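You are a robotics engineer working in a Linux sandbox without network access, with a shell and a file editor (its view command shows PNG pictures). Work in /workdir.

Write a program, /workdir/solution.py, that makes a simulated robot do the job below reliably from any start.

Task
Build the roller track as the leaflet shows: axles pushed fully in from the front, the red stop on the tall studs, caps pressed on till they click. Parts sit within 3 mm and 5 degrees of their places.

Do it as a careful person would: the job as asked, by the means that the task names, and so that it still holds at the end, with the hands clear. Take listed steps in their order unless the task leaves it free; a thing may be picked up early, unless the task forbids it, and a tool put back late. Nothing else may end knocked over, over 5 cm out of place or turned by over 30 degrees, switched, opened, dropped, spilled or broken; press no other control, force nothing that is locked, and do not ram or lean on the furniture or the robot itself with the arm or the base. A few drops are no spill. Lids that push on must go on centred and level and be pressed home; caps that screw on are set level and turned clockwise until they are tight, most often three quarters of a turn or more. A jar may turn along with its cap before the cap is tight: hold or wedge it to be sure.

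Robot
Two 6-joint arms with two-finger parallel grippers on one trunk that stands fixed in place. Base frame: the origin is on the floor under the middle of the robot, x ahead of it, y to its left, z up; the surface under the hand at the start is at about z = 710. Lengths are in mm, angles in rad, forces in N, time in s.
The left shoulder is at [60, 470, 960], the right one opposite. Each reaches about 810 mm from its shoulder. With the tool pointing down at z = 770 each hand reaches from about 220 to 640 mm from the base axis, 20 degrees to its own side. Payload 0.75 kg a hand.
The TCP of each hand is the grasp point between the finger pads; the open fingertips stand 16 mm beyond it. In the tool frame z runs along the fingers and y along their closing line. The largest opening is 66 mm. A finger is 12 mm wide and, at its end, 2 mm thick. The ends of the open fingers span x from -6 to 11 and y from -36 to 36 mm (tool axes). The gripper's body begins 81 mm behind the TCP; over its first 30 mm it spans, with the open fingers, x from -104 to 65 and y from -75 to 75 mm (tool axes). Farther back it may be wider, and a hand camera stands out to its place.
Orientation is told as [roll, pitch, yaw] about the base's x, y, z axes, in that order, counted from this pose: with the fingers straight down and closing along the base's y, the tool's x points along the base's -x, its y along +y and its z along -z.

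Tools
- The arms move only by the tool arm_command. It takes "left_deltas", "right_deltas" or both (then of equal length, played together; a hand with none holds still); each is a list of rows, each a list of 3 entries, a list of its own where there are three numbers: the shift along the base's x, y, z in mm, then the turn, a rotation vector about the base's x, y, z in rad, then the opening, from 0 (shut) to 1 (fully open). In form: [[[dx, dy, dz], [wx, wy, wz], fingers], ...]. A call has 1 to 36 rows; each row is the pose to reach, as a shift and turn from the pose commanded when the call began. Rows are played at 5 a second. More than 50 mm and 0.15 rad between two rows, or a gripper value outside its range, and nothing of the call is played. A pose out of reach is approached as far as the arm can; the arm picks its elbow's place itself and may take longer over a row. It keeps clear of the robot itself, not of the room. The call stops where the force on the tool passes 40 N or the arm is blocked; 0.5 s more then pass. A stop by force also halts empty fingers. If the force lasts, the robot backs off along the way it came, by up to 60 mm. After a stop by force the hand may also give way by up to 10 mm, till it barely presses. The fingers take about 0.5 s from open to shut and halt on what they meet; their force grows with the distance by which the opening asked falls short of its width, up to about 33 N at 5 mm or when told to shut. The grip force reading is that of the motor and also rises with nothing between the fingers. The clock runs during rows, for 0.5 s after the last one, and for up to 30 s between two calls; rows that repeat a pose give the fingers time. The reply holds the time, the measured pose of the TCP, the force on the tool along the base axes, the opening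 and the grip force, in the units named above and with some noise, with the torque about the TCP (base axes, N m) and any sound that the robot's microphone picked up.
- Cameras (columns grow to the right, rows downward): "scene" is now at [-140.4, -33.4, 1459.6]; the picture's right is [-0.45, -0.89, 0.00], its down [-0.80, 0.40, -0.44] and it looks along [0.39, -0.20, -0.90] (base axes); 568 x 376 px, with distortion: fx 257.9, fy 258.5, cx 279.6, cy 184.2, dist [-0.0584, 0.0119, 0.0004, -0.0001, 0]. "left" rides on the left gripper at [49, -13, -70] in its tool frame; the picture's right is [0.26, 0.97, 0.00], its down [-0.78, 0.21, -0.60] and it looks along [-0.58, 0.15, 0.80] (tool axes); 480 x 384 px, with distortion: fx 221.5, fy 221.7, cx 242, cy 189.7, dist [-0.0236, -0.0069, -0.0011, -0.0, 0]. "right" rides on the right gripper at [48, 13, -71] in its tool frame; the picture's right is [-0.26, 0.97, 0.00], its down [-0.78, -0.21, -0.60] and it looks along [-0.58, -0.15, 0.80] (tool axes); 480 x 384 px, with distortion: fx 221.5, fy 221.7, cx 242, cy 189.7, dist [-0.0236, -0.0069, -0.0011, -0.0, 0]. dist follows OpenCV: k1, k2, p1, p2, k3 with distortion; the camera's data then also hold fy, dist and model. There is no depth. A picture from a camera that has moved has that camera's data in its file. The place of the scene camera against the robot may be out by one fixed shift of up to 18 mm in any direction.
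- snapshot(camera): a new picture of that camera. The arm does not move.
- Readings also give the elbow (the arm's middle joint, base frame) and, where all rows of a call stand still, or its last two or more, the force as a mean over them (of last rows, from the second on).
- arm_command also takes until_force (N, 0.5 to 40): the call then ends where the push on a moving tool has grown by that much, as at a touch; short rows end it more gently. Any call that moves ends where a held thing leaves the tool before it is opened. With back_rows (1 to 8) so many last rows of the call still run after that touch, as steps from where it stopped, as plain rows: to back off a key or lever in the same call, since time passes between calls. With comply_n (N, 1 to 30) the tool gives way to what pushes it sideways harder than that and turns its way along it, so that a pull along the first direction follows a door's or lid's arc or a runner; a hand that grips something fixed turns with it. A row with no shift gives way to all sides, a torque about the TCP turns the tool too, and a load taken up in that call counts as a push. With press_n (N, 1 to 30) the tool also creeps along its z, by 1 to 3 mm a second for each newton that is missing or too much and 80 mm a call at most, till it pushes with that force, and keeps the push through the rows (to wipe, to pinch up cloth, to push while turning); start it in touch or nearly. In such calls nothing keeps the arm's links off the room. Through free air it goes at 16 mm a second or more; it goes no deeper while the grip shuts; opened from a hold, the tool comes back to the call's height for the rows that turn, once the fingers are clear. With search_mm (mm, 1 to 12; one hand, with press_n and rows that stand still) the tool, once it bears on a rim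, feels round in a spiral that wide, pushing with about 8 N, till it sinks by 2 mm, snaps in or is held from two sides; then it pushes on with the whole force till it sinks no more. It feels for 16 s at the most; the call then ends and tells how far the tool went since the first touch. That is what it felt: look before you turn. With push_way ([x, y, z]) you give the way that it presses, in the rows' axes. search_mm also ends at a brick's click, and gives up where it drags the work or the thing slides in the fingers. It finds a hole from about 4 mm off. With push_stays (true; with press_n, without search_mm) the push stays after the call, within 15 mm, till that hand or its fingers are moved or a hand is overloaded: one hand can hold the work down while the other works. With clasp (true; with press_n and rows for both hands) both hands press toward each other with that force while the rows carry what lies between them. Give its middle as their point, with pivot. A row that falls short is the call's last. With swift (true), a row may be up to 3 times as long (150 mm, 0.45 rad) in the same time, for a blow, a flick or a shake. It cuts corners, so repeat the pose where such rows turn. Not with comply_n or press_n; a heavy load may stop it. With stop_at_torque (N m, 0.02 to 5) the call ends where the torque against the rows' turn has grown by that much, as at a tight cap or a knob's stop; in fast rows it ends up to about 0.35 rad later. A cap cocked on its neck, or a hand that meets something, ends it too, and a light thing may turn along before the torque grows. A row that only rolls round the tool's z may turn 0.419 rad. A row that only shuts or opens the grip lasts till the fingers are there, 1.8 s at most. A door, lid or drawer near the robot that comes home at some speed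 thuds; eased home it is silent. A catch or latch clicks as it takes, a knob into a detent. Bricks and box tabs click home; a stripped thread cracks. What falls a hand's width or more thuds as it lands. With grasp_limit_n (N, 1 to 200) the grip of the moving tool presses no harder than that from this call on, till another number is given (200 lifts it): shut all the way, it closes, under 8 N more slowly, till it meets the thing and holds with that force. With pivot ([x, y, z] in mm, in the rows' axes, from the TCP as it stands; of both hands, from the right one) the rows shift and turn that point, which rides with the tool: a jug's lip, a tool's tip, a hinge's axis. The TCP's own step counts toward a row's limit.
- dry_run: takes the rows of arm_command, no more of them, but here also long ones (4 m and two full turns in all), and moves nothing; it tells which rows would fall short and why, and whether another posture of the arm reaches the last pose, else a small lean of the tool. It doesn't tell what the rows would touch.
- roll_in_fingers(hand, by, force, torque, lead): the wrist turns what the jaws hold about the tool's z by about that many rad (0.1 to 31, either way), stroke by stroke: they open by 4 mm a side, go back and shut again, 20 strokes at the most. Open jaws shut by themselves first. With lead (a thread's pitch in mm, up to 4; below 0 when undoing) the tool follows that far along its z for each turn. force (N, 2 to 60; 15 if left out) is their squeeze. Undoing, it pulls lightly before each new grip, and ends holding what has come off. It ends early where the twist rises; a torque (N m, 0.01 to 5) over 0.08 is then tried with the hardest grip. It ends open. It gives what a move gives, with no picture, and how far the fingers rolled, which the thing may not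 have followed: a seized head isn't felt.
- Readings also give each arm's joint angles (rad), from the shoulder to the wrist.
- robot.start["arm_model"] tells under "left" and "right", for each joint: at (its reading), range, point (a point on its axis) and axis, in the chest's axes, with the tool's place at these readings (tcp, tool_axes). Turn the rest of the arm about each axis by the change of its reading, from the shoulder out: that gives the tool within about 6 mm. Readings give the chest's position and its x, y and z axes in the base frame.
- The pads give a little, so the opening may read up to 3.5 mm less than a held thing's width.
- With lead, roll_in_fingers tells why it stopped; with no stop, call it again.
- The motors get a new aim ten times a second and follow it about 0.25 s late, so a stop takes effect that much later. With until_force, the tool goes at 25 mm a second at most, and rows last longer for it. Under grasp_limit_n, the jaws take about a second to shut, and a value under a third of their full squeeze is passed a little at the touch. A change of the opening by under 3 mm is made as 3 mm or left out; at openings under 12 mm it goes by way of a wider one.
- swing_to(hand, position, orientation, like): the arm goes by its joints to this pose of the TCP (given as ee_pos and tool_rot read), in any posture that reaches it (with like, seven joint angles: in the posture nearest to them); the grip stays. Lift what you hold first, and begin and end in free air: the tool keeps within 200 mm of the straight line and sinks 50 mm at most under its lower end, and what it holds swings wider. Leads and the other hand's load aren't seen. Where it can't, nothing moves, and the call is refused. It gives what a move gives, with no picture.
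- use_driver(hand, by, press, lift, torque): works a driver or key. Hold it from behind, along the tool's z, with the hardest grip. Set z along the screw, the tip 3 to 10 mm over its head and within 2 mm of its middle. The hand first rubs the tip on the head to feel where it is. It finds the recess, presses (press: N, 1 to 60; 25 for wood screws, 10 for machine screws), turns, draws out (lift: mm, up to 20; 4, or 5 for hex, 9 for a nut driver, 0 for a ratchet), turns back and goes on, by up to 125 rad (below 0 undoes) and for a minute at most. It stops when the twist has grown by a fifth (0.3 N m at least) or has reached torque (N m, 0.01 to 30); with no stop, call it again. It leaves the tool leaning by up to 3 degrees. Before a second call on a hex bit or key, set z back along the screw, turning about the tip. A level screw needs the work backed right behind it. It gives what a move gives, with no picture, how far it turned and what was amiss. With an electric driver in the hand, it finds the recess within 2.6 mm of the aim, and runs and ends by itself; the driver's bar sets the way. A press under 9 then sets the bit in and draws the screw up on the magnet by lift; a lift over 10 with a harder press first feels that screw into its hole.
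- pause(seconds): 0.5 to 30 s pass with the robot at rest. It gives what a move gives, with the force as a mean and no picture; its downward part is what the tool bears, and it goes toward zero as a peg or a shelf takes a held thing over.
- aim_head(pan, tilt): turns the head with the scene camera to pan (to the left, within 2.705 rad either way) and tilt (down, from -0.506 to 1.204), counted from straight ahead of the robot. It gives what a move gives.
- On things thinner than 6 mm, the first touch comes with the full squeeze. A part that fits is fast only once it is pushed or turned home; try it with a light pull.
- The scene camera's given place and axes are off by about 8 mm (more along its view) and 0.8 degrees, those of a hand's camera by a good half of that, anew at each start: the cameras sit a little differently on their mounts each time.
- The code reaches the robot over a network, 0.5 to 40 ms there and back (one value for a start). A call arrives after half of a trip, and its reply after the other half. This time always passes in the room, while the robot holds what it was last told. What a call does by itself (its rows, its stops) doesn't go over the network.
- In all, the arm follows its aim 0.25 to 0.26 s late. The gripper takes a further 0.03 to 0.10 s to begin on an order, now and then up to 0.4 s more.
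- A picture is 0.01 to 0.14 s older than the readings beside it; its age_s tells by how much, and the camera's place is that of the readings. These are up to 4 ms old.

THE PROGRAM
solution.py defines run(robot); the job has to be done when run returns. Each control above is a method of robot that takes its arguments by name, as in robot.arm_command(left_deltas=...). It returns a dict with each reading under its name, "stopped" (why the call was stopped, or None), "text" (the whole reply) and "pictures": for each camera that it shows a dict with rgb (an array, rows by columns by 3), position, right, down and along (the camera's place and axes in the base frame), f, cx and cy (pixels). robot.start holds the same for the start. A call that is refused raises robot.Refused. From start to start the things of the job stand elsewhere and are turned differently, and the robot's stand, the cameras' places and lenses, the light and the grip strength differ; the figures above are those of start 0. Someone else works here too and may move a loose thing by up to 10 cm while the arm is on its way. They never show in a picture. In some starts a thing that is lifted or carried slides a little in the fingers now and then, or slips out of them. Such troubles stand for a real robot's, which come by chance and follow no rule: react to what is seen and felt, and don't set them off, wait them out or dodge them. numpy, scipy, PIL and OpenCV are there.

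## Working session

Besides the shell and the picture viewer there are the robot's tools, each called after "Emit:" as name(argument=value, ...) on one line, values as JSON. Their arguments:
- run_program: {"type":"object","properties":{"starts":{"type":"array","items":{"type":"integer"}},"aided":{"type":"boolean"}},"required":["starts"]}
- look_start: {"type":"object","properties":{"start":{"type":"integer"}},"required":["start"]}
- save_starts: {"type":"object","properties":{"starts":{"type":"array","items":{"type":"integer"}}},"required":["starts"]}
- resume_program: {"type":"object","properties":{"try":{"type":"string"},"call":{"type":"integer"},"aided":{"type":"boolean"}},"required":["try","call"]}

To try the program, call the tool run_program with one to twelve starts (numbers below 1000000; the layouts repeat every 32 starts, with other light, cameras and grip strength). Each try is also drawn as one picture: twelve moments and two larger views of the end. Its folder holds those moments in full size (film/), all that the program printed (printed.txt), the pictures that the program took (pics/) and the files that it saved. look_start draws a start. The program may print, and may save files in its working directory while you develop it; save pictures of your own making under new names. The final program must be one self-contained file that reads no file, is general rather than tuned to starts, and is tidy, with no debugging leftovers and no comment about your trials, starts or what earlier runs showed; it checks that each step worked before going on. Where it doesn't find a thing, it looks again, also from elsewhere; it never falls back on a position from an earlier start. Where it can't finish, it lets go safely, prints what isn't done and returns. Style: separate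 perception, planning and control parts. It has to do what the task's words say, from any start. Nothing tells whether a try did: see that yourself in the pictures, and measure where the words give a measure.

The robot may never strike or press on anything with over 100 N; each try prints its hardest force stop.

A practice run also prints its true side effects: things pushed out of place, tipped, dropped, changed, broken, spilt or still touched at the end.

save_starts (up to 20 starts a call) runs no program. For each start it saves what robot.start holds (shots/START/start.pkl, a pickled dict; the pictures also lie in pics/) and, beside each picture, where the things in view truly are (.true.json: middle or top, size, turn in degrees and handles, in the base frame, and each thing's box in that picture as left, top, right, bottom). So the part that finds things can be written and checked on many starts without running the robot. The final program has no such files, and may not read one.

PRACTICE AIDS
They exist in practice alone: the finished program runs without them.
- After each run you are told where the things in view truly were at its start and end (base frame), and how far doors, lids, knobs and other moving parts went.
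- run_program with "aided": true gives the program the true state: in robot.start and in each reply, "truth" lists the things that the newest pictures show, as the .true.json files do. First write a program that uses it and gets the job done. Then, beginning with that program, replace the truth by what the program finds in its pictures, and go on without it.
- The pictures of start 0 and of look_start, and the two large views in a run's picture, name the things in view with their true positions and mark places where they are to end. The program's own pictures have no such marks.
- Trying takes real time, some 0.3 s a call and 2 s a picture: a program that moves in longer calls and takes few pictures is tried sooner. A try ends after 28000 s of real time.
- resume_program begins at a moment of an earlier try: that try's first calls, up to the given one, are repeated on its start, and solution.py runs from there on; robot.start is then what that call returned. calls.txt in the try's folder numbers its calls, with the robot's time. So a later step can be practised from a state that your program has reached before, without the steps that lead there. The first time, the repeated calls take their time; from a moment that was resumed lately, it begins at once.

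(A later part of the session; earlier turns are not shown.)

```bash
cd /workdir; cut -c1-200 runs/018_start12/log.txt | grep -v ' look ' | sed 's/ q \[[^]]*\]//' | head -90
```

```text
 837  835.3 resumed /workdir/runs/016_start12/ck/0837.pkl
 837  835.3 cap [-47.2 143.6  62.4]
 839  837.6   move r 1 miss [ 3.3  0.7  2.1  0.1 -0.  -0.2] F [-0.7, -0.1, 1.1] w 0.0
 842  838.9   move r 3 miss [ 1.5 -0.  -0.1  0.1  0.1 -0. ] F [0.5, 1.5, 1.9] w 0.0
 845  839.9   move r 1 miss [ 1.8  1.2  2.5  0.3 -0.1  0. ] F [0.8, 0.3, 4.2] w 0.0
 847  839.9 press 0 True [0.8, 0.3, 4.2] [1.8 0.7 1.8] [ 0.9  0.8 -0.2]
 850  841.1 press 6 True [3.8, 4.1, 13.1] [1.6 0.5 1.2] [ 0.9  0.6 -0.3]
 853  842.5 press 12 True [3.2, 2.5, 17.8] [1.5 0.3 1.2] [ 0.7  0.4 -0.3]
 856  843.8 press 18 True [3.3, 3.7, 22.2] [ 1.3 -0.1  1. ] [ 0.4  0.2 -0.5]
 859  845.1 press 24 True [3.9, 2.9, 22.7] [ 1.7 -0.6  0.7] [ 0.5 -0.2 -0.7]
 860  846.4 TEXT arm_command heard: snap
 862  846.4 press 30 True [4.8, 5.1, 24.3] [ 1.5 -0.   0.1] [ 0.8  0.2 -1.3]
 865  847.7 press 34 True [5.5, 5.2, 32.2] [ 1.3 -0.   0.1] [ 0.7  0.2 -1.3]
 868  849.0 press 38 True [3.9, 3.9, 37.1] [ 1.5 -0.1  0.1] [ 0.8  0.2 -1.3]
 869  850.7   move r 3 miss [-1.2  1.  -0.4 -0.2 -0.1  0.1] F [-0.7, 0.0, -3.4] w 0.0
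 872  851.8 pressed [ 0.7  0.2 -1.5]
 872  851.8 cap [ 48.  143.1  63.5]
 874  854.7   move r 4 miss [-0.4  0.6  1.1 -0.2 -0.1 -0. ] F [-6.0, -4.7, 2.0] w 0.0
 877  855.8   move r 2 miss [-0.  -0.2  0.5  0.4 -0.3  0.4] F [1.0, 1.0, 1.8] w 0.0
 880  857.0   move r 2 miss [-0.1 -0.1  2.2  0.2 -0.1 -0. ] F [-4.4, -5.4, 2.0] w 0.0
 882  857.0 press 0 True [-4.4, -5.4, 2.0] [ 0.1 -0.5  1.9] [1.3 0.8 0.1]
 885  858.3 press 6 True [0.5, -0.5, 10.0] [ 0.1 -0.5  1.6] [1.4 0.7 0. ]
 888  859.6 press 12 True [-2.4, -3.7, 18.0] [ 0.2 -0.4  1.3] [ 1.6  0.8 -0.1]
 889  860.9 TEXT arm_command heard: snap
 891  860.9 press 18 True [2.6, 2.1, 17.7] [-0.4 -1.1  0.4] [ 1.1  0.3 -1. ]
 894  862.1 press 24 True [2.6, 3.4, 25.4] [-0.2 -0.9  0.3] [ 1.1  0.3 -1. ]
 897  863.4 press 30 True [4.9, 5.1, 32.5] [-0.1 -0.8  0.2] [ 1.3  0.4 -1. ]
 900  864.7 press 34 True [-0.1, 0.5, 34.6] [-0.1 -0.8  0.1] [ 1.3  0.4 -1.1]
 903  866.0 press 38 True [-0.4, 0.1, 37.9] [-0.1 -0.7  0.1] [ 1.2  0.4 -1.1]
 904  867.7   move r 3 miss [ 0.2 -0.   1.4 -0.2 -0.3  0.1] F [0.0, -0.1, -2.7] w 0.0
 907  868.8 pressed [ 1.3  0.5 -1.4]
 907  868.8 end cpu 5
```

```bash
cd /workdir; ls; wc -l src/*.py dev/*.py; ls runs | tail -20
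```

```text
dev
pics
runs
shots
solution.py
src
start0
tmp
   64 src/a_math.py
  108 src/b_solids.py
   87 src/c_model.py
  325 src/d_vision.py
   77 src/e_chain.py
   72 src/f_hand.py
  216 src/g_scene.py
  111 src/h_space.py
  138 src/i_plan.py
  104 src/j_arm.py
  126 src/k_robot.py
  152 src/l_job.py
  101 dev/harness.py
   34 dev/kin0.py
   17 dev/viz.py
 1732 total
005_start5
006_start12
006_start3
007_start12
008_start12
008_start18
009_start12
010_start12
011_start0
011_start12
012_start12
013_start0
013_start10
013_start12
013_start2
014_start12
015_start12
016_start12
017_start12
018_start12
```

```bash
cd /workdir; cat src/a_math.py src/b_solids.py src/c_model.py
```

```text
from collections import namedtuple
from itertools import product, takewhile

import cv2
import numpy as np
from scipy.linalg import block_diag
from scipy.spatial import ConvexHull, cKDTree
from scipy.spatial.transform import Rotation

cv2.setNumThreads(1)
X, Y, Z = np.eye(3)
DEG = np.pi / 180


def norm(v):
    return float(np.linalg.norm(v))


def unit(v):
    return np.asarray(v, float) / norm(v)


def rot(w):
    """Rotation matrix of a rotation vector."""
    return cv2.Rodrigues(np.asarray(w, float))[0]


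def rotvec(r):
    return Rotation.from_matrix(r).as_rotvec()


def pose(p=(0, 0, 0), r=None):
    t = np.eye(4)
    t[:3, 3] = p
    if r is not None:
        t[:3, :3] = r
    return t


def inv(t):
    return pose(-t[:3, 3] @ t[:3, :3], t[:3, :3].T)


def apply(t, points):
    return np.asarray(points, float) @ t[:3, :3].T + t[:3, 3]


def nudged(t, step):
    """The pose shifted by step[:3] and turned about its own origin by step[3:], in its parent's axes."""
    return pose(t[:3, 3] + step[:3], rot(step[3:]) @ t[:3, :3])


def shifted(t, shift):
    return pose(t[:3, 3] + shift, t[:3, :3])


def gap(goal, t):
    """The step for which nudged(t, step) is the goal."""
    return np.r_[goal[:3, 3] - t[:3, 3], rotvec(goal[:3, :3] @ t[:3, :3].T)]


def spread(mm, deg):
    """Covariance of a pose from its standard deviations."""
    return np.diag(np.r_[np.ones(3) * mm, np.ones(3) * deg * DEG] ** 2)
from a_math import *


class Solid:
    """A convex piece of one colour, with points sampled along its edges."""

    def __init__(self, corners, colour, traced=True):
        self.corners = np.array(corners, float)
        self.colour, self.traced = colour, traced
        hull = ConvexHull(self.corners)
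        planes, face = np.unique(hull.equations.round(4) + 0.0, axis=0, return_inverse=True)
        self.normals, self.offsets = planes[:, :3], planes[:, 3]
        self.low, self.high = self.corners.min(0), self.corners.max(0)
        self.centre = (self.low + self.high) / 2
        self.radius = np.linalg.norm(self.corners - self.centre, axis=1).max()
        points, tangents, faces = [], [], []
        for i, j, k in ((i, j, k) for i, near in enumerate(hull.neighbors) for k, j in enumerate(near) if j > i):
            if self.normals[face[i]] @ self.normals[face[j]] > 0.9999:
                continue
            a, b = self.corners[np.delete(hull.simplices[i], k)]
            n = int(norm(b - a) / 1.5) + 1
            points += [a + (b - a) * (s + 0.5) / n for s in range(n)]
            tangents += [unit(b - a)] * n
            faces += [(face[i], face[j])] * n
        self.points, self.tangents, self.faces = np.array(points), np.array(tangents), np.array(faces)
        first, second = self.normals[self.faces[:, 0]], self.normals[self.faces[:, 1]]
        self.outward = first + second
        self.sharp = (first * second).sum(1) < 0.3

    def outline(self, eye):
        """Indices of the edge points seen from the eye, and which of them are creases."""
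        facing = (self.normals @ eye + self.offsets > 0)[self.faces]
        crease = facing.all(1) & self.sharp
        seen = np.flatnonzero((facing[:, 0] != facing[:, 1]) | crease)
        return seen, crease[seen]

    def hit(self, eye, rays):
        """Indices of the unit rays that come near the solid, and the distance to it along each (infinite: a miss)."""
        to_centre = self.centre - eye
        tangent = to_centre @ to_centre - self.radius ** 2
        near = np.flatnonzero(rays @ to_centre > (tangent ** 0.5 if tangent > 0 else -np.inf))
        if not len(near):
            return near, near
        slope = self.normals @ rays[near].T
        t = -(self.normals @ eye + self.offsets)[:, None] / np.where(np.abs(slope) < 1e-9, 1e-9, slope)
        enter, leave = np.where(slope < 0, t, -np.inf).max(0), np.where(slope >= 0, t, np.inf).min(0)
        return near, np.where((enter < leave) & (enter > 0), enter, np.inf)

    def clearance(self, points):
        """How far each point lies outside the solid, at the least; negative inside."""
        beyond = np.linalg.norm(points - np.clip(points, self.low, self.high), axis=1)
        return np.maximum((points @ self.normals.T + self.offsets).max(1), np.where(beyond > 0, beyond, -np.inf))

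    def skin(self, spacing):
        """Points spread over the surface."""
        points = [self.corners]
        for a, b, c in self.corners[ConvexHull(self.corners).simplices]:
            n = int(max(norm(b - a), norm(c - a), norm(c - b)) * 3 / spacing) + 1
            u, v = np.mgrid[0:n + 1, 0:n + 1].reshape(2, -1, 1) / n
            points.append((a + u * (b - a) + v * (c - a))[(u + v)[:, 0] <= 1])
        points = np.vstack(points)
        outermost = points[np.argsort(-np.linalg.norm(points - self.corners.mean(0), axis=1))]
        return outermost[np.unique(outermost // spacing, axis=0, return_index=True)[1]]

    def shell(self, outward, spacing=None):
        """Points about so far outside the surface; some dozens unless their spacing is given."""
        scale = np.maximum(1 + 2 * outward / (self.high - self.low), 0.3)
        return self.centre + (self.skin(spacing or self.radius / 8 + 4) - self.centre) * scale


def box(xs, ys, zs, colour, traced=False):
    return Solid([(x, y, z) for x in xs for y in ys for z in zs], colour, traced)


def turned(axis, profile, centre, colour, traced=True):
    """A round solid; the profile lists (place along the axis, radius)."""
    sides = 24 if max(r for _, r in profile) > 6 else 12
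    u = unit(np.cross(axis, Z if abs(axis[2]) < 0.5 else X))
    angles = np.arange(sides) * 2 * np.pi / sides
    ring = (np.outer(np.cos(angles), u) + np.outer(np.sin(angles), np.cross(axis, u))) / np.sinc(1 / sides)
    return Solid(np.vstack([ring * r + axis * s for s, r in profile]) + centre, colour, traced)


def hole(normal, radius, centre):
    """The dark mouth of a hole, as a thin disc on a face."""
    return turned(normal, [(-0.05, radius), (0.05, radius)], centre, "hole")


class Frame:
    """A rigid thing. Its pose in its parent is known to within cov; with no cov it is taken as exact."""

    def __init__(self, local, cov=None, parent=None, solids=()):
        self.local, self.cov, self.parent, self.solids = local, cov, parent, solids

    @property
    def world(self):
        return self.local if self.parent is None else self.parent.world @ self.local

    @property
    def lineage(self):
        return [self] + (self.parent.lineage if self.parent else [])

    def freedom(self):
        """The frame that this estimate places, and how a step of the estimate moves that frame."""
        return self, np.eye(6)

    def nudge(self, step):
        self.local = nudged(self.local, step)
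from b_solids import *

# The kit's frame has its origin on the board under the middle of the base plate; x to the back, y to the left.
TABLE_TOP, PLATE_TOP, RAIL_TOP, STOP_TOP = -12, 12, 54, 76
STUD_X, STUD_Y, STUD_OVERHANG = 48, 143.1, 10.2
SLOTS = (np.arange(6) - 2.5) * 42
AXLE_HEIGHT = 42.2
RUNNERS = [pose((x, y, 15)) for x in (-129.5, -17.5) for y in (200, 258, 316)]
SADDLES = [pose((x, y, 12.3)) for x in (-114, 38) for y in (-215, -265, -315)]
# The fingers in the tool's frame: the x of their middle, the z of their ends, and their widest opening.
FINGER_X, FINGER_END, WIDEST = 3.5, 16, 66


def kit_solids():
    solids = [box((-204.6, 119.2), (-350, 350), (TABLE_TOP, 0), "board", True),
              box((-62, 62), (-159.5, 159.5), (0, PLATE_TOP), "plate", True)]
    for x in (-STUD_X, STUD_X):
        for y, top in ((STUD_Y, RAIL_TOP), (-STUD_Y, STOP_TOP)):
            solids.append(turned(Z, [(PLATE_TOP, 3), (top + STUD_OVERHANG, 3)], (x, y, 0), "steel", False))
    for x in (-24, 24):
        solids.append(box((x - 2.85, x + 2.85), (-131, 131), (PLATE_TOP, 25.8), "black", True))
        for y in np.arange(-3, 4) * 42:
            solids.append(Solid([(x + a * 2.85, y + b * half, z) for a in (-1, 1) for b in (-1, 1)
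                                 for half, z in ((5.05, 25.8), (5.05, 42.5), (1, 47.1))], "black"))
    for x, y, _ in (runner[:3, 3] for runner in RUNNERS):
        solids.append(box((x - 32, x + 32), (y - 13, y + 13), (0, 3.5), "wood"))
    for x, y, _ in (saddle[:3, 3] for saddle in SADDLES):
        solids += [box((x + at - 4, x + at + 4), (y - 9.5, y + 9.5), (0, 11), "wood") for at in (-35, 42)]
    return solids


def room_solids():
    """The table, the leaflet on its stand, and the back of the table, which the hands keep out of."""
    leaflet = [(x, y, z) for y in (-212, 212) for x, z in ((126, TABLE_TOP), (280, 256), (325, TABLE_TOP))]
    return [box((-400, 600), (-600, 900), (-60, TABLE_TOP), "other"), Solid(leaflet, "other", False),
            box((150, 600), (370, 900), (TABLE_TOP, 300), "other")]


def finger_solids(side):
    """One finger, with its pad at y = 0."""
    tip = [(x, y, FINGER_END) for x in (-4.9, 4.9) for y in (0, 1.8)]
    wedge = tip + [(19.5, 5, -33.6), (15.4, 24.5, -36), (-23.3, 5, -36), (-23.3, 20, -36)]
    knuckle = [(x, y, z) for y in (7, 23.5)
               for x, z in ((17, -34), (27, -45), (28, -55), (22, -66), (16, -85), (-20, -85), (-24, -36))]
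    return [Solid(np.multiply(corners, (1, side, 1)) + FINGER_X * X, "finger", corners is wedge)
            for corners in (wedge, knuckle)]


def hand_solids():
    """The slide that carries the fingers, the motor behind it, and the bracket."""
    return [box((-30, 32), (-75, 75), (-111, -81), "other"), box((-32, 32), (-32, 32), (-200, -111), "other"),
            box((-104, -32), (-34, 34), (-155, -100), "other")]


def camera_solid():
    return box((32, 66), (-24, 24), (-98, -66), "other")


class Kind:
    """A kind of part: its shape, how it is gripped, and the points of it that have to line up with its seat."""

    def __init__(self, name, count, solids, height, width, closing, grips, depth, keys, axis=None):
        self.name, self.count, self.solids, self.axis = name, count, solids, axis
        self.height, self.width, self.length = height, width, max((s.high - s.low).max() for s in solids)
        self.closing, self.grips, self.depth = closing, np.array(grips, float), depth
        self.keys = np.array(keys, float)
        filled = [solid for solid in solids if solid.colour != "hole"]
        self.skin = np.vstack([solid.skin(8) for solid in filled])


RAIL = Kind("rail", 2, [box((-7, 7), (-155, 155), (-21, 21), "blue", True)]
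            + [hole(Z, 3.5, (0, y, 21)) for y in (-STUD_Y, STUD_Y)]
            + [hole(X, 4, (x, y, AXLE_HEIGHT - PLATE_TOP - 21)) for x in (-7, 7) for y in SLOTS],
            height=21, width=14, closing=X, grips=[(0, 0, 10)], depth=12,
            keys=[(0, -STUD_Y, -21), (0, STUD_Y, -21)])
STOP = Kind("stop", 1, [box((-10, 10), (-59, 59), (-11, 11), "red", True)]
            + [hole(Z, 3.5, (0, y, 11)) for y in (-STUD_X, STUD_X)],
            height=11, width=20, closing=X, grips=[(0, y, 3) for y in (0, -20, 20, -35, 35)], depth=8,
            keys=[(0, -STUD_X, -11), (0, STUD_X, -11)])
ROLLER = Kind("roller", 6, [turned(X, [(-40, 15), (40, 15)], (0, 0, 0), "orange")]
              + [hole(X, 4.2, (x, 0, 0)) for x in (-40, 40)],
              height=15, width=30, closing=Y, grips=[(0, 0, 0)], depth=7, keys=[(-40, 0, 0), (40, 0, 0)], axis=X)
AXLE = Kind("axle", 6, [turned(X, [(-63.5, 8), (-51.4, 8)], (0, 0, 0), "black"),
                        turned(X, [(-51.4, 3.2), (60.5, 3.2), (62.5, 2.3), (63.5, 0.8)], (0, 0, 0), "steel")],
            height=6, width=16, closing=Y, grips=[(-59, 0, 0)], depth=6, keys=[(63.5, 0, 0), (0, 0, 0)], axis=X)
CAP = Kind("cap", 4, [turned(Z, [(-8.5, 9), (6, 9), (8.5, 6.5)], (0, 0, 0), "yellow")],
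           height=8.5, width=18, closing=Y, grips=[(0, 0, 1)], depth=5, keys=[(0, 0, -8.5)], axis=Z)
```

```bash
cd /workdir; cat src/d_vision.py
```

```text
from c_model import *

BOARD_RGB = np.array([160.0, 150.0, 125.0])
# Each colour as mean and spread of (log red/green, log blue/green, log brightness), with the board as BOARD_RGB.
COLOURS = {
    "board": ((0.07, -0.17, 4.35), (0.055, 0.065, 0.55)),
    "plate": ((-0.09, 0.09, 4.15), (0.05, 0.06, 0.4)),
    "black": ((-0.02, 0.0, 3.2), (0.1, 0.12, 0.45)),
    "finger": ((0.08, -0.1, 3.3), (0.18, 0.2, 0.35)),
    "hole": ((0.0, 0.1, 2.9), (0.6, 0.6, 0.5)),
    "steel": ((0.0, 0.02, 4.65), (0.13, 0.15, 0.5)),
    "blue": ((-0.33, 0.36, 4.2), (0.16, 0.15, 0.5)),
    "orange": ((0.57, -1.0, 4.6), (0.11, 0.3, 0.4)),
    "red": ((1.15, -0.15, 4.15), (0.22, 0.13, 0.4)),
    "yellow": ((0.15, -1.35, 4.5), (0.06, 0.25, 0.45)),
    "wood": ((0.3, -0.35, 4.1), (0.13, 0.15, 0.5)),
}
NAMES = list(COLOURS) + ["other"]
OTHER = NAMES.index("other")
MEANS, SPREADS = (np.array([c[k] for c in COLOURS.values()] + [(9, 9, 9)], np.float32) for k in (0, 1))


def likeness(rgb, colour, tolerance=1.0):
    """From 0 to 1, how well pixels suit a colour, given by its index."""
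    logs = np.log(np.maximum(rgb, 0) + 8)
    features = np.stack([logs[..., 0] - logs[..., 1], logs[..., 2] - logs[..., 1], np.log(rgb.mean(-1) + 8)], -1)
    return 1 / (1 + ((((features - MEANS[colour]) / SPREADS[colour]) ** 2).sum(-1) / (3 * tolerance) ** 2) ** 3)


def camera_pose(data):
    axes = np.array([data["right"], data["down"], data["along"]]).T
    return pose(data["position"], Rotation.from_matrix(axes).as_matrix())


class Picture:
    """One picture with its lens, taken from a frame with x to the right, y down and z along the view."""

    def __init__(self, data, frame, gain=(1, 1, 1)):
        self.frame, self.gain = frame, np.array(gain, np.float32)
        self.focal = np.array([data["f"], data.get("fy", data["f"])])
        self.centre = np.array([data["cx"], data["cy"]])
        self.dist = np.array(data.get("dist", np.zeros(5)), float)
        self.raw = np.asarray(data["rgb"], np.float32)
        self.rgb = self.raw * self.gain
        self.size = np.array(self.raw.shape[1::-1])

    @property
    def eye(self):
        return self.frame.world[:3, 3]

    def _bent(self, xy):
        k1, k2, p1, p2, k3 = self.dist
        x, y = xy[:, 0], xy[:, 1]
        r2 = np.minimum(x * x + y * y, 3.0)
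        radial = 1 + r2 * (k1 + r2 * (k2 + r2 * k3))
        return np.c_[x * radial + 2 * p1 * x * y + p2 * (r2 + 2 * x * x),
                     y * radial + 2 * p2 * x * y + p1 * (r2 + 2 * y * y)]

    def project(self, points):
        """Pixels of points; those behind the camera land far outside."""
        local = apply(inv(self.frame.world), points)
        pixels = self._bent(local[:, :2] / np.maximum(local[:, 2:], 1e-3)) * self.focal + self.centre
        return np.where(local[:, 2:] > 5, np.clip(pixels, -1e4, 1e4), -1e4)

    def rays(self, pixels):
        """Unit rays through pixels."""
        bent = (np.asarray(pixels, float) - self.centre) / self.focal
        xy = bent.copy()
        for _ in range(5):
            xy += bent - self._bent(xy)
        rays = np.c_[xy, np.ones(len(xy))] @ self.frame.world[:3, :3].T
        return rays / np.linalg.norm(rays, axis=1, keepdims=True)

    def inside(self, pixels, margin=3):
        return ((pixels >= margin) & (pixels <= self.size - 1 - margin)).all(-1)

    def sample(self, pixels):
        maps = (np.atleast_2d(pixels[..., k]).astype(np.float32) for k in (0, 1))
        values = cv2.remap(self.rgb, *maps, cv2.INTER_LINEAR, None, cv2.BORDER_REPLICATE)
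        return values if pixels.ndim > 2 else values[0]

    def cast(self, pixels, bodies):
        """For each pixel: distance, body index and colour index of what the model shows there."""
        rays, eye = self.rays(pixels), self.eye
        depth, owner, colour = np.full(len(rays), np.inf), np.full(len(rays), -1), np.full(len(rays), OTHER)
        for k, body in enumerate(bodies):
            to_body = inv(body.world)
            local_eye, local_rays = apply(to_body, eye), rays @ to_body[:3, :3].T
            for solid in body.solids:
                at, distance = solid.hit(local_eye, local_rays)
                if len(at):
                    at, distance = at[distance < depth[at]], distance[distance < depth[at]]
                    depth[at], owner[at], colour[at] = distance, k, NAMES.index(solid.colour)
        return depth, owner, colour

    def grid(self, step):
        return np.mgrid[step // 2:self.size[1]:step, step // 2:self.size[0]:step].reshape(2, -1).T[:, ::-1] * 1.0

    def balance(self, bodies):
        """Scales the colours so that the lit board looks like BOARD_RGB."""
        pixels = self.grid(8)
        seen = self.sample(pixels)[self.cast(pixels, bodies)[2] == NAMES.index("board")]
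        ratio = np.log((seen[:, 0] + 8) / (seen[:, 2] + 8))
        seen = seen[(np.abs(ratio - 0.25) < 0.3) & (seen.min(1) > 35)]
        if len(seen) > 30:
            brightness = seen.mean(1)
            change = BOARD_RGB / (np.median(seen / brightness[:, None], axis=0) * np.percentile(brightness, 75))
            self.gain = (self.gain * change).astype(np.float32)
            self.rgb = self.raw * self.gain


class Marks:
    """Points that should show a colour or, with a weight below zero, should not."""

    def __init__(self, *groups):
        """Each group is (points, name of the colour, weight of the whole group)."""
        self.points = np.vstack([points for points, _, _ in groups])
        self.colours = np.concatenate([[NAMES.index(name)] * len(points) for points, name, _ in groups])
        self.weights = np.concatenate([[weight / len(points)] * len(points) for points, _, weight in groups])

    def score(self, maps, clouds):
        return sum(colour_map.votes(clouds, self.colours) @ self.weights for colour_map in maps)

    def best_pose(self, maps, poses, cov):
        """Of the poses, the one that suits the maps best, bettered by a step within cov; and its score."""
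        scores = [self.score(maps, self.points @ t[:, :3, :3].transpose(0, 2, 1) + t[:, None, :3, 3])
                  for t in np.array_split(poses, len(poses) * len(self.points) // 200000 + 1)]
        t = poses[np.concatenate(scores).argmax()]
        step, best = best_step(lambda steps: self.score(maps, moved(apply(t, self.points), steps, t[:3, 3])), cov)
        return nudged(t, step), best


class ColourMap:
    """Tells how well a picture suits coloured points, leaving out what the given bodies hide or explain."""

    STEP = 4

    def __init__(self, picture, bodies, colours, blur=0.7, tolerance=1.0):
        self.picture = picture
        shape = (picture.size[::-1] + self.STEP // 2 - 1) // self.STEP
        depth, _, shown = (v.reshape(shape) for v in picture.cast(picture.grid(self.STEP), bodies))
        self.depth = cv2.erode(np.minimum(depth, 1e4), np.ones((2, 2)))
        shown = cv2.resize(shown.astype(np.uint8), tuple(picture.size), interpolation=cv2.INTER_NEAREST)
        self.maps = np.zeros(picture.rgb.shape[:2] + (len(NAMES),), np.float32)
        smooth = cv2.GaussianBlur(picture.rgb, (0, 0), 0.6)
        board, plate = (likeness(smooth, NAMES.index(name)) for name in ("board", "plate"))
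        for colour in np.unique(colours):
            rival = {"board": 0, "blue": plate / 2}.get(NAMES[colour], board)
            suits = likeness(smooth, colour, tolerance) * (1 - rival)
            explained = cv2.dilate((shown == colour).astype(np.uint8), np.ones((3, 3))) > 0
            self.maps[..., colour] = cv2.GaussianBlur(np.where(explained, 0, 2 * suits - 1), (0, 0), blur)

    def votes(self, points, colours):
        """For points (..., 3): from -1 (another colour) over 0 (not seen) to 1 (their colour)."""
        flat = points.reshape(-1, 3)
        pixels = self.picture.project(flat)
        column, row = np.clip(pixels.round(), 0, self.picture.size - 1).astype(int).T
        depth = self.depth[np.minimum(row // self.STEP, len(self.depth) - 1),
                           np.minimum(column // self.STEP, self.depth.shape[1] - 1)]
        seen = self.picture.inside(pixels, 0) & (np.linalg.norm(flat - self.picture.eye, axis=1) < depth + 12)
        colours = np.broadcast_to(colours, points.shape[:-1]).ravel()
        return (self.maps[row, column, colours] * seen).reshape(points.shape[:-1])


def moved(points, steps, origin):
    """The points after each of many steps, which turn about the origin."""
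    turned_points = Rotation.from_rotvec(steps[:, 3:]).as_matrix() @ (points - origin).T
    return turned_points.transpose(0, 2, 1) + origin + steps[:, None, :3]


def best_step(score, cov, count=400, rounds=5):
    """The step with the highest score, sought at random in a cloud that starts as cov and shrinks."""
    random, mean = np.random.default_rng(0), np.zeros(len(cov))
    for k in range(rounds):
        steps = np.vstack([mean, random.multivariate_normal(mean, cov, count, method="eigh")])
        scores = score(steps)
        elite = steps[np.argsort(-scores)[:count // 16]]
        mean, cov = elite[:count // 50].mean(0), np.cov(elite.T) + 0.1 * cov
    return elite[0], scores.max()


def slopes(points, ways, bodies, owners, reference, estimates):
    """How far each point, fixed in its body, moves along its way against the reference per step of the estimates."""
    lineages, columns = [body.lineage for body in bodies], []
    for frame, derivative in (estimate.freedom() for estimate in estimates):
        sign = np.array([frame in line for line in lineages], float)[owners] - (frame in reference.lineage)
        at, column = np.flatnonzero(sign), np.zeros((len(points), derivative.shape[1]))
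        if len(at):
            axes = frame.parent.world[:3, :3] if frame.parent else np.eye(3)
            lever = np.cross(points[at] - frame.world[:3, 3], ways[at])
            column[at] = np.c_[ways[at] @ axes, lever @ axes] * sign[at, None] @ derivative
        columns.append(column)
    return np.hstack(columns)


class Edges:
    """Points on the outlines that the model shows in one picture, to be matched to the colour edges near them."""

    def __init__(self, picture, bodies, traced):
        self.picture, self.bodies = picture, bodies
        rows = self._outlines(traced)
        pixels = picture.project(rows[:, 3:6])
        cells = (pixels // 3) @ [1, 1000] + 1e6 * (rows[:, 12] * 16 + rows[:, 13])
        keep = np.unique(cells, return_index=True)[1]
        keep = keep[picture.inside(pixels[keep], 4)]
        rows, pixels = rows[keep], pixels[keep]
        along = picture.project(rows[:, 3:6] + 0.2 * rows[:, 6:9]) - pixels
        normal = along[:, ::-1] * [1, -1] / np.maximum(np.linalg.norm(along, axis=1, keepdims=True), 1e-9)
        out = picture.project(rows[:, 3:6] + 0.2 * rows[:, 9:12]) - pixels
        normal *= np.where((normal * out).sum(1, keepdims=True) < 0, -1, 1)
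        probes = np.vstack([pixels + step * normal for step in (-0.3, -1.8, 0.3, 1.8)])
        depth, owner, colour = (v.reshape(4, -1) for v in picture.cast(probes, bodies))
        distance, crease = np.linalg.norm(rows[:, 3:6] - picture.eye, axis=1), rows[:, 14] > 0
        good = (owner[0] == rows[:, 12]) & (colour[0] == rows[:, 13]) & (colour[1] == colour[0])
        good &= (colour[2] == colour[3]) & (depth[0] > distance - 8) & (depth[2] > distance - 8)
        shaded = np.isin(colour[0], [NAMES.index("blue"), NAMES.index("red")])
        good &= np.where(crease, (colour[2] == colour[0]) & shaded, colour[2] != colour[0])
        self.local, self.owner, self.crease = rows[good, :3], owner[0, good], crease[good]
        self.pixels, self.normal, self.found = pixels[good], normal[good], pixels[good]
        self.inner, self.outer = colour[0, good], colour[2, good]
        self.quality, self.residual = np.ones(good.sum()), np.zeros(good.sum())

    def _outlines(self, traced):
        """One row for each point: place in its body, place, tangent, outward way, body, colour, is a crease."""
        rows = [np.zeros((0, 15))]
        for body in traced:
            t = body.world
            local_eye = apply(inv(t), self.picture.eye)
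            for solid in (solid for solid in body.solids if solid.traced):
                seen, crease = solid.outline(local_eye)
                points = solid.points[seen]
                tags = np.tile([self.bodies.index(body), NAMES.index(solid.colour)], (len(seen), 1))
                rows.append(np.c_[points, apply(t, points), solid.tangents[seen] @ t[:3, :3].T,
                                  solid.outward[seen] @ t[:3, :3].T, tags, crease])
        return np.vstack(rows)

    def match(self, window):
        """Seeks, up to so many pixels across each outline, the edge with the right colours on its two sides."""
        steps = np.arange(-2 * window - 5, 2 * window + 6) / 2
        line = self.pixels[:, None] + steps[None, :, None] * self.normal[:, None]
        side = (self.normal[:, ::-1] * [0.8, -0.8])[:, None]
        profile = sum(self.picture.sample(line + k * side) for k in (-1, 0, 1)) / 3
        inner, outer = profile[:, 1:-9], profile[:, 9:-1]
        beyond = np.where(self.outer[:, None] == OTHER, 1 - likeness(outer, self.inner[:, None]),
                          likeness(outer, self.outer[:, None]))
        suits = likeness(inner, self.inner[:, None]) * beyond
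        slope = (profile[:, 6:-2] + profile[:, 5:-3] - profile[:, 3:-5] - profile[:, 2:-6]) / 3
        grey = slope.mean(-1, keepdims=True)
        slope = np.sqrt(grey[..., 0] ** 2 + 4 * ((slope - grey) ** 2).mean(-1))
        before, here, after = slope[:, :-2], slope[:, 1:-1], slope[:, 2:]
        strength = np.clip((here - 2.5) / 8, 0, 1) * ((here >= before) & (here > after)) * suits
        steps = steps[5:-5]
        score = strength * here ** 0.3 * np.exp(-0.5 * (steps / window) ** 2) * self.picture.inside(line[:, 5:-5], 2)
        at = np.arange(len(score)), score.argmax(1)
        peak = 0.25 * (after[at] - before[at]) / np.maximum(2 * here[at] - before[at] - after[at], 1e-6)
        self.found = self.pixels + (steps[at[1]] + np.clip(peak, -0.25, 0.25))[:, None] * self.normal
        self.quality = np.where(strength[at] > 0.2, strength[at], 0)
        return self

    def weights(self):
        """What each point is worth; the points of one colour of one body share a part of their errors."""
        group = self.owner * 16 + self.inner
        count = np.bincount(group, self.quality)[group]
        vague = np.isin(self.inner, [NAMES.index(name) for name in ("board", "plate", "steel")])
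        return self.quality / (0.12 + 0.003 * count) / np.where(vague, 5, 1)

    def linearised(self, estimates):
        """Updates the residuals, in pixels, and gives their derivatives by the steps of each estimate."""
        points = np.zeros((len(self.owner), 3))
        for k in np.unique(self.owner):
            points[self.owner == k] = apply(self.bodies[k].world, self.local[self.owner == k])
        self.residual = ((self.picture.project(points) - self.found) * self.normal).sum(1)
        camera = self.picture.frame.world
        local = apply(inv(camera), points)
        slope = self.normal * self.picture.focal / local[:, 2:]
        slope = np.c_[slope, -(slope * local[:, :2]).sum(1) / local[:, 2]] @ camera[:3, :3].T
        return slopes(points, slope, self.bodies, self.owner, self.picture.frame, estimates)


class Fit:
    """Moves the estimates until the outlines of the traced bodies lie on the edges of the pictures."""

    def __init__(self, pictures, bodies, traced, estimates, windows, first_steps=None):
        self.estimates = estimates
        ends = np.cumsum([len(estimate.cov) for estimate in estimates])
        self.slices = [slice(end - len(estimate.cov), end) for estimate, end in zip(estimates, ends)]
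        self.prior = block_diag(*(np.linalg.inv(estimate.cov) for estimate in estimates))
        self.total = np.zeros(ends[-1])
        self._move(np.concatenate([(first_steps or {}).get(e, np.zeros(len(e.cov))) for e in estimates]))
        for window in windows:
            self.edges = [Edges(picture, bodies, traced) for picture in pictures]
            self.edges = [edges.match(window) for edges in self.edges if len(edges.owner)]
            for scale in (window / 2, window / 3, window / 4):
                self._step(scale)

    def _move(self, step):
        self.total += step
        for estimate, at in zip(self.estimates, self.slices):
            estimate.nudge(step[at])

    def _step(self, scale):
        self.information, pull = self.prior.copy(), -self.prior @ self.total
        for edges in self.edges:
            jacobian = edges.linearised(self.estimates)
            weight = edges.weights() / (1 + (edges.residual / scale) ** 2) / max(1, scale)
            self.information += jacobian.T @ (jacobian * weight[:, None])
            pull -= jacobian.T @ (weight * edges.residual)
        self._move(np.linalg.solve(self.information, pull))

    def accept(self):
        cov = np.linalg.inv(self.information)
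        for estimate, at in zip(self.estimates, self.slices):
            estimate.cov = (cov[at, at] + cov[at, at].T) / 2

    def undo(self):
        self._move(-self.total.copy())

    def support(self, bodies, picture=None):
        """How many outline points of these bodies were expected, and the share of them that was found."""
        expected = found = 0
        for edges in (edges for edges in self.edges if picture in (None, edges.picture)):
            mine = np.array([body in bodies for body in edges.bodies])[edges.owner] & ~edges.crease
            expected += mine.sum()
            found += (mine & (edges.quality > 0) & (np.abs(edges.residual) < 1.2)).sum()
        return int(expected), found / max(expected, 1)
```

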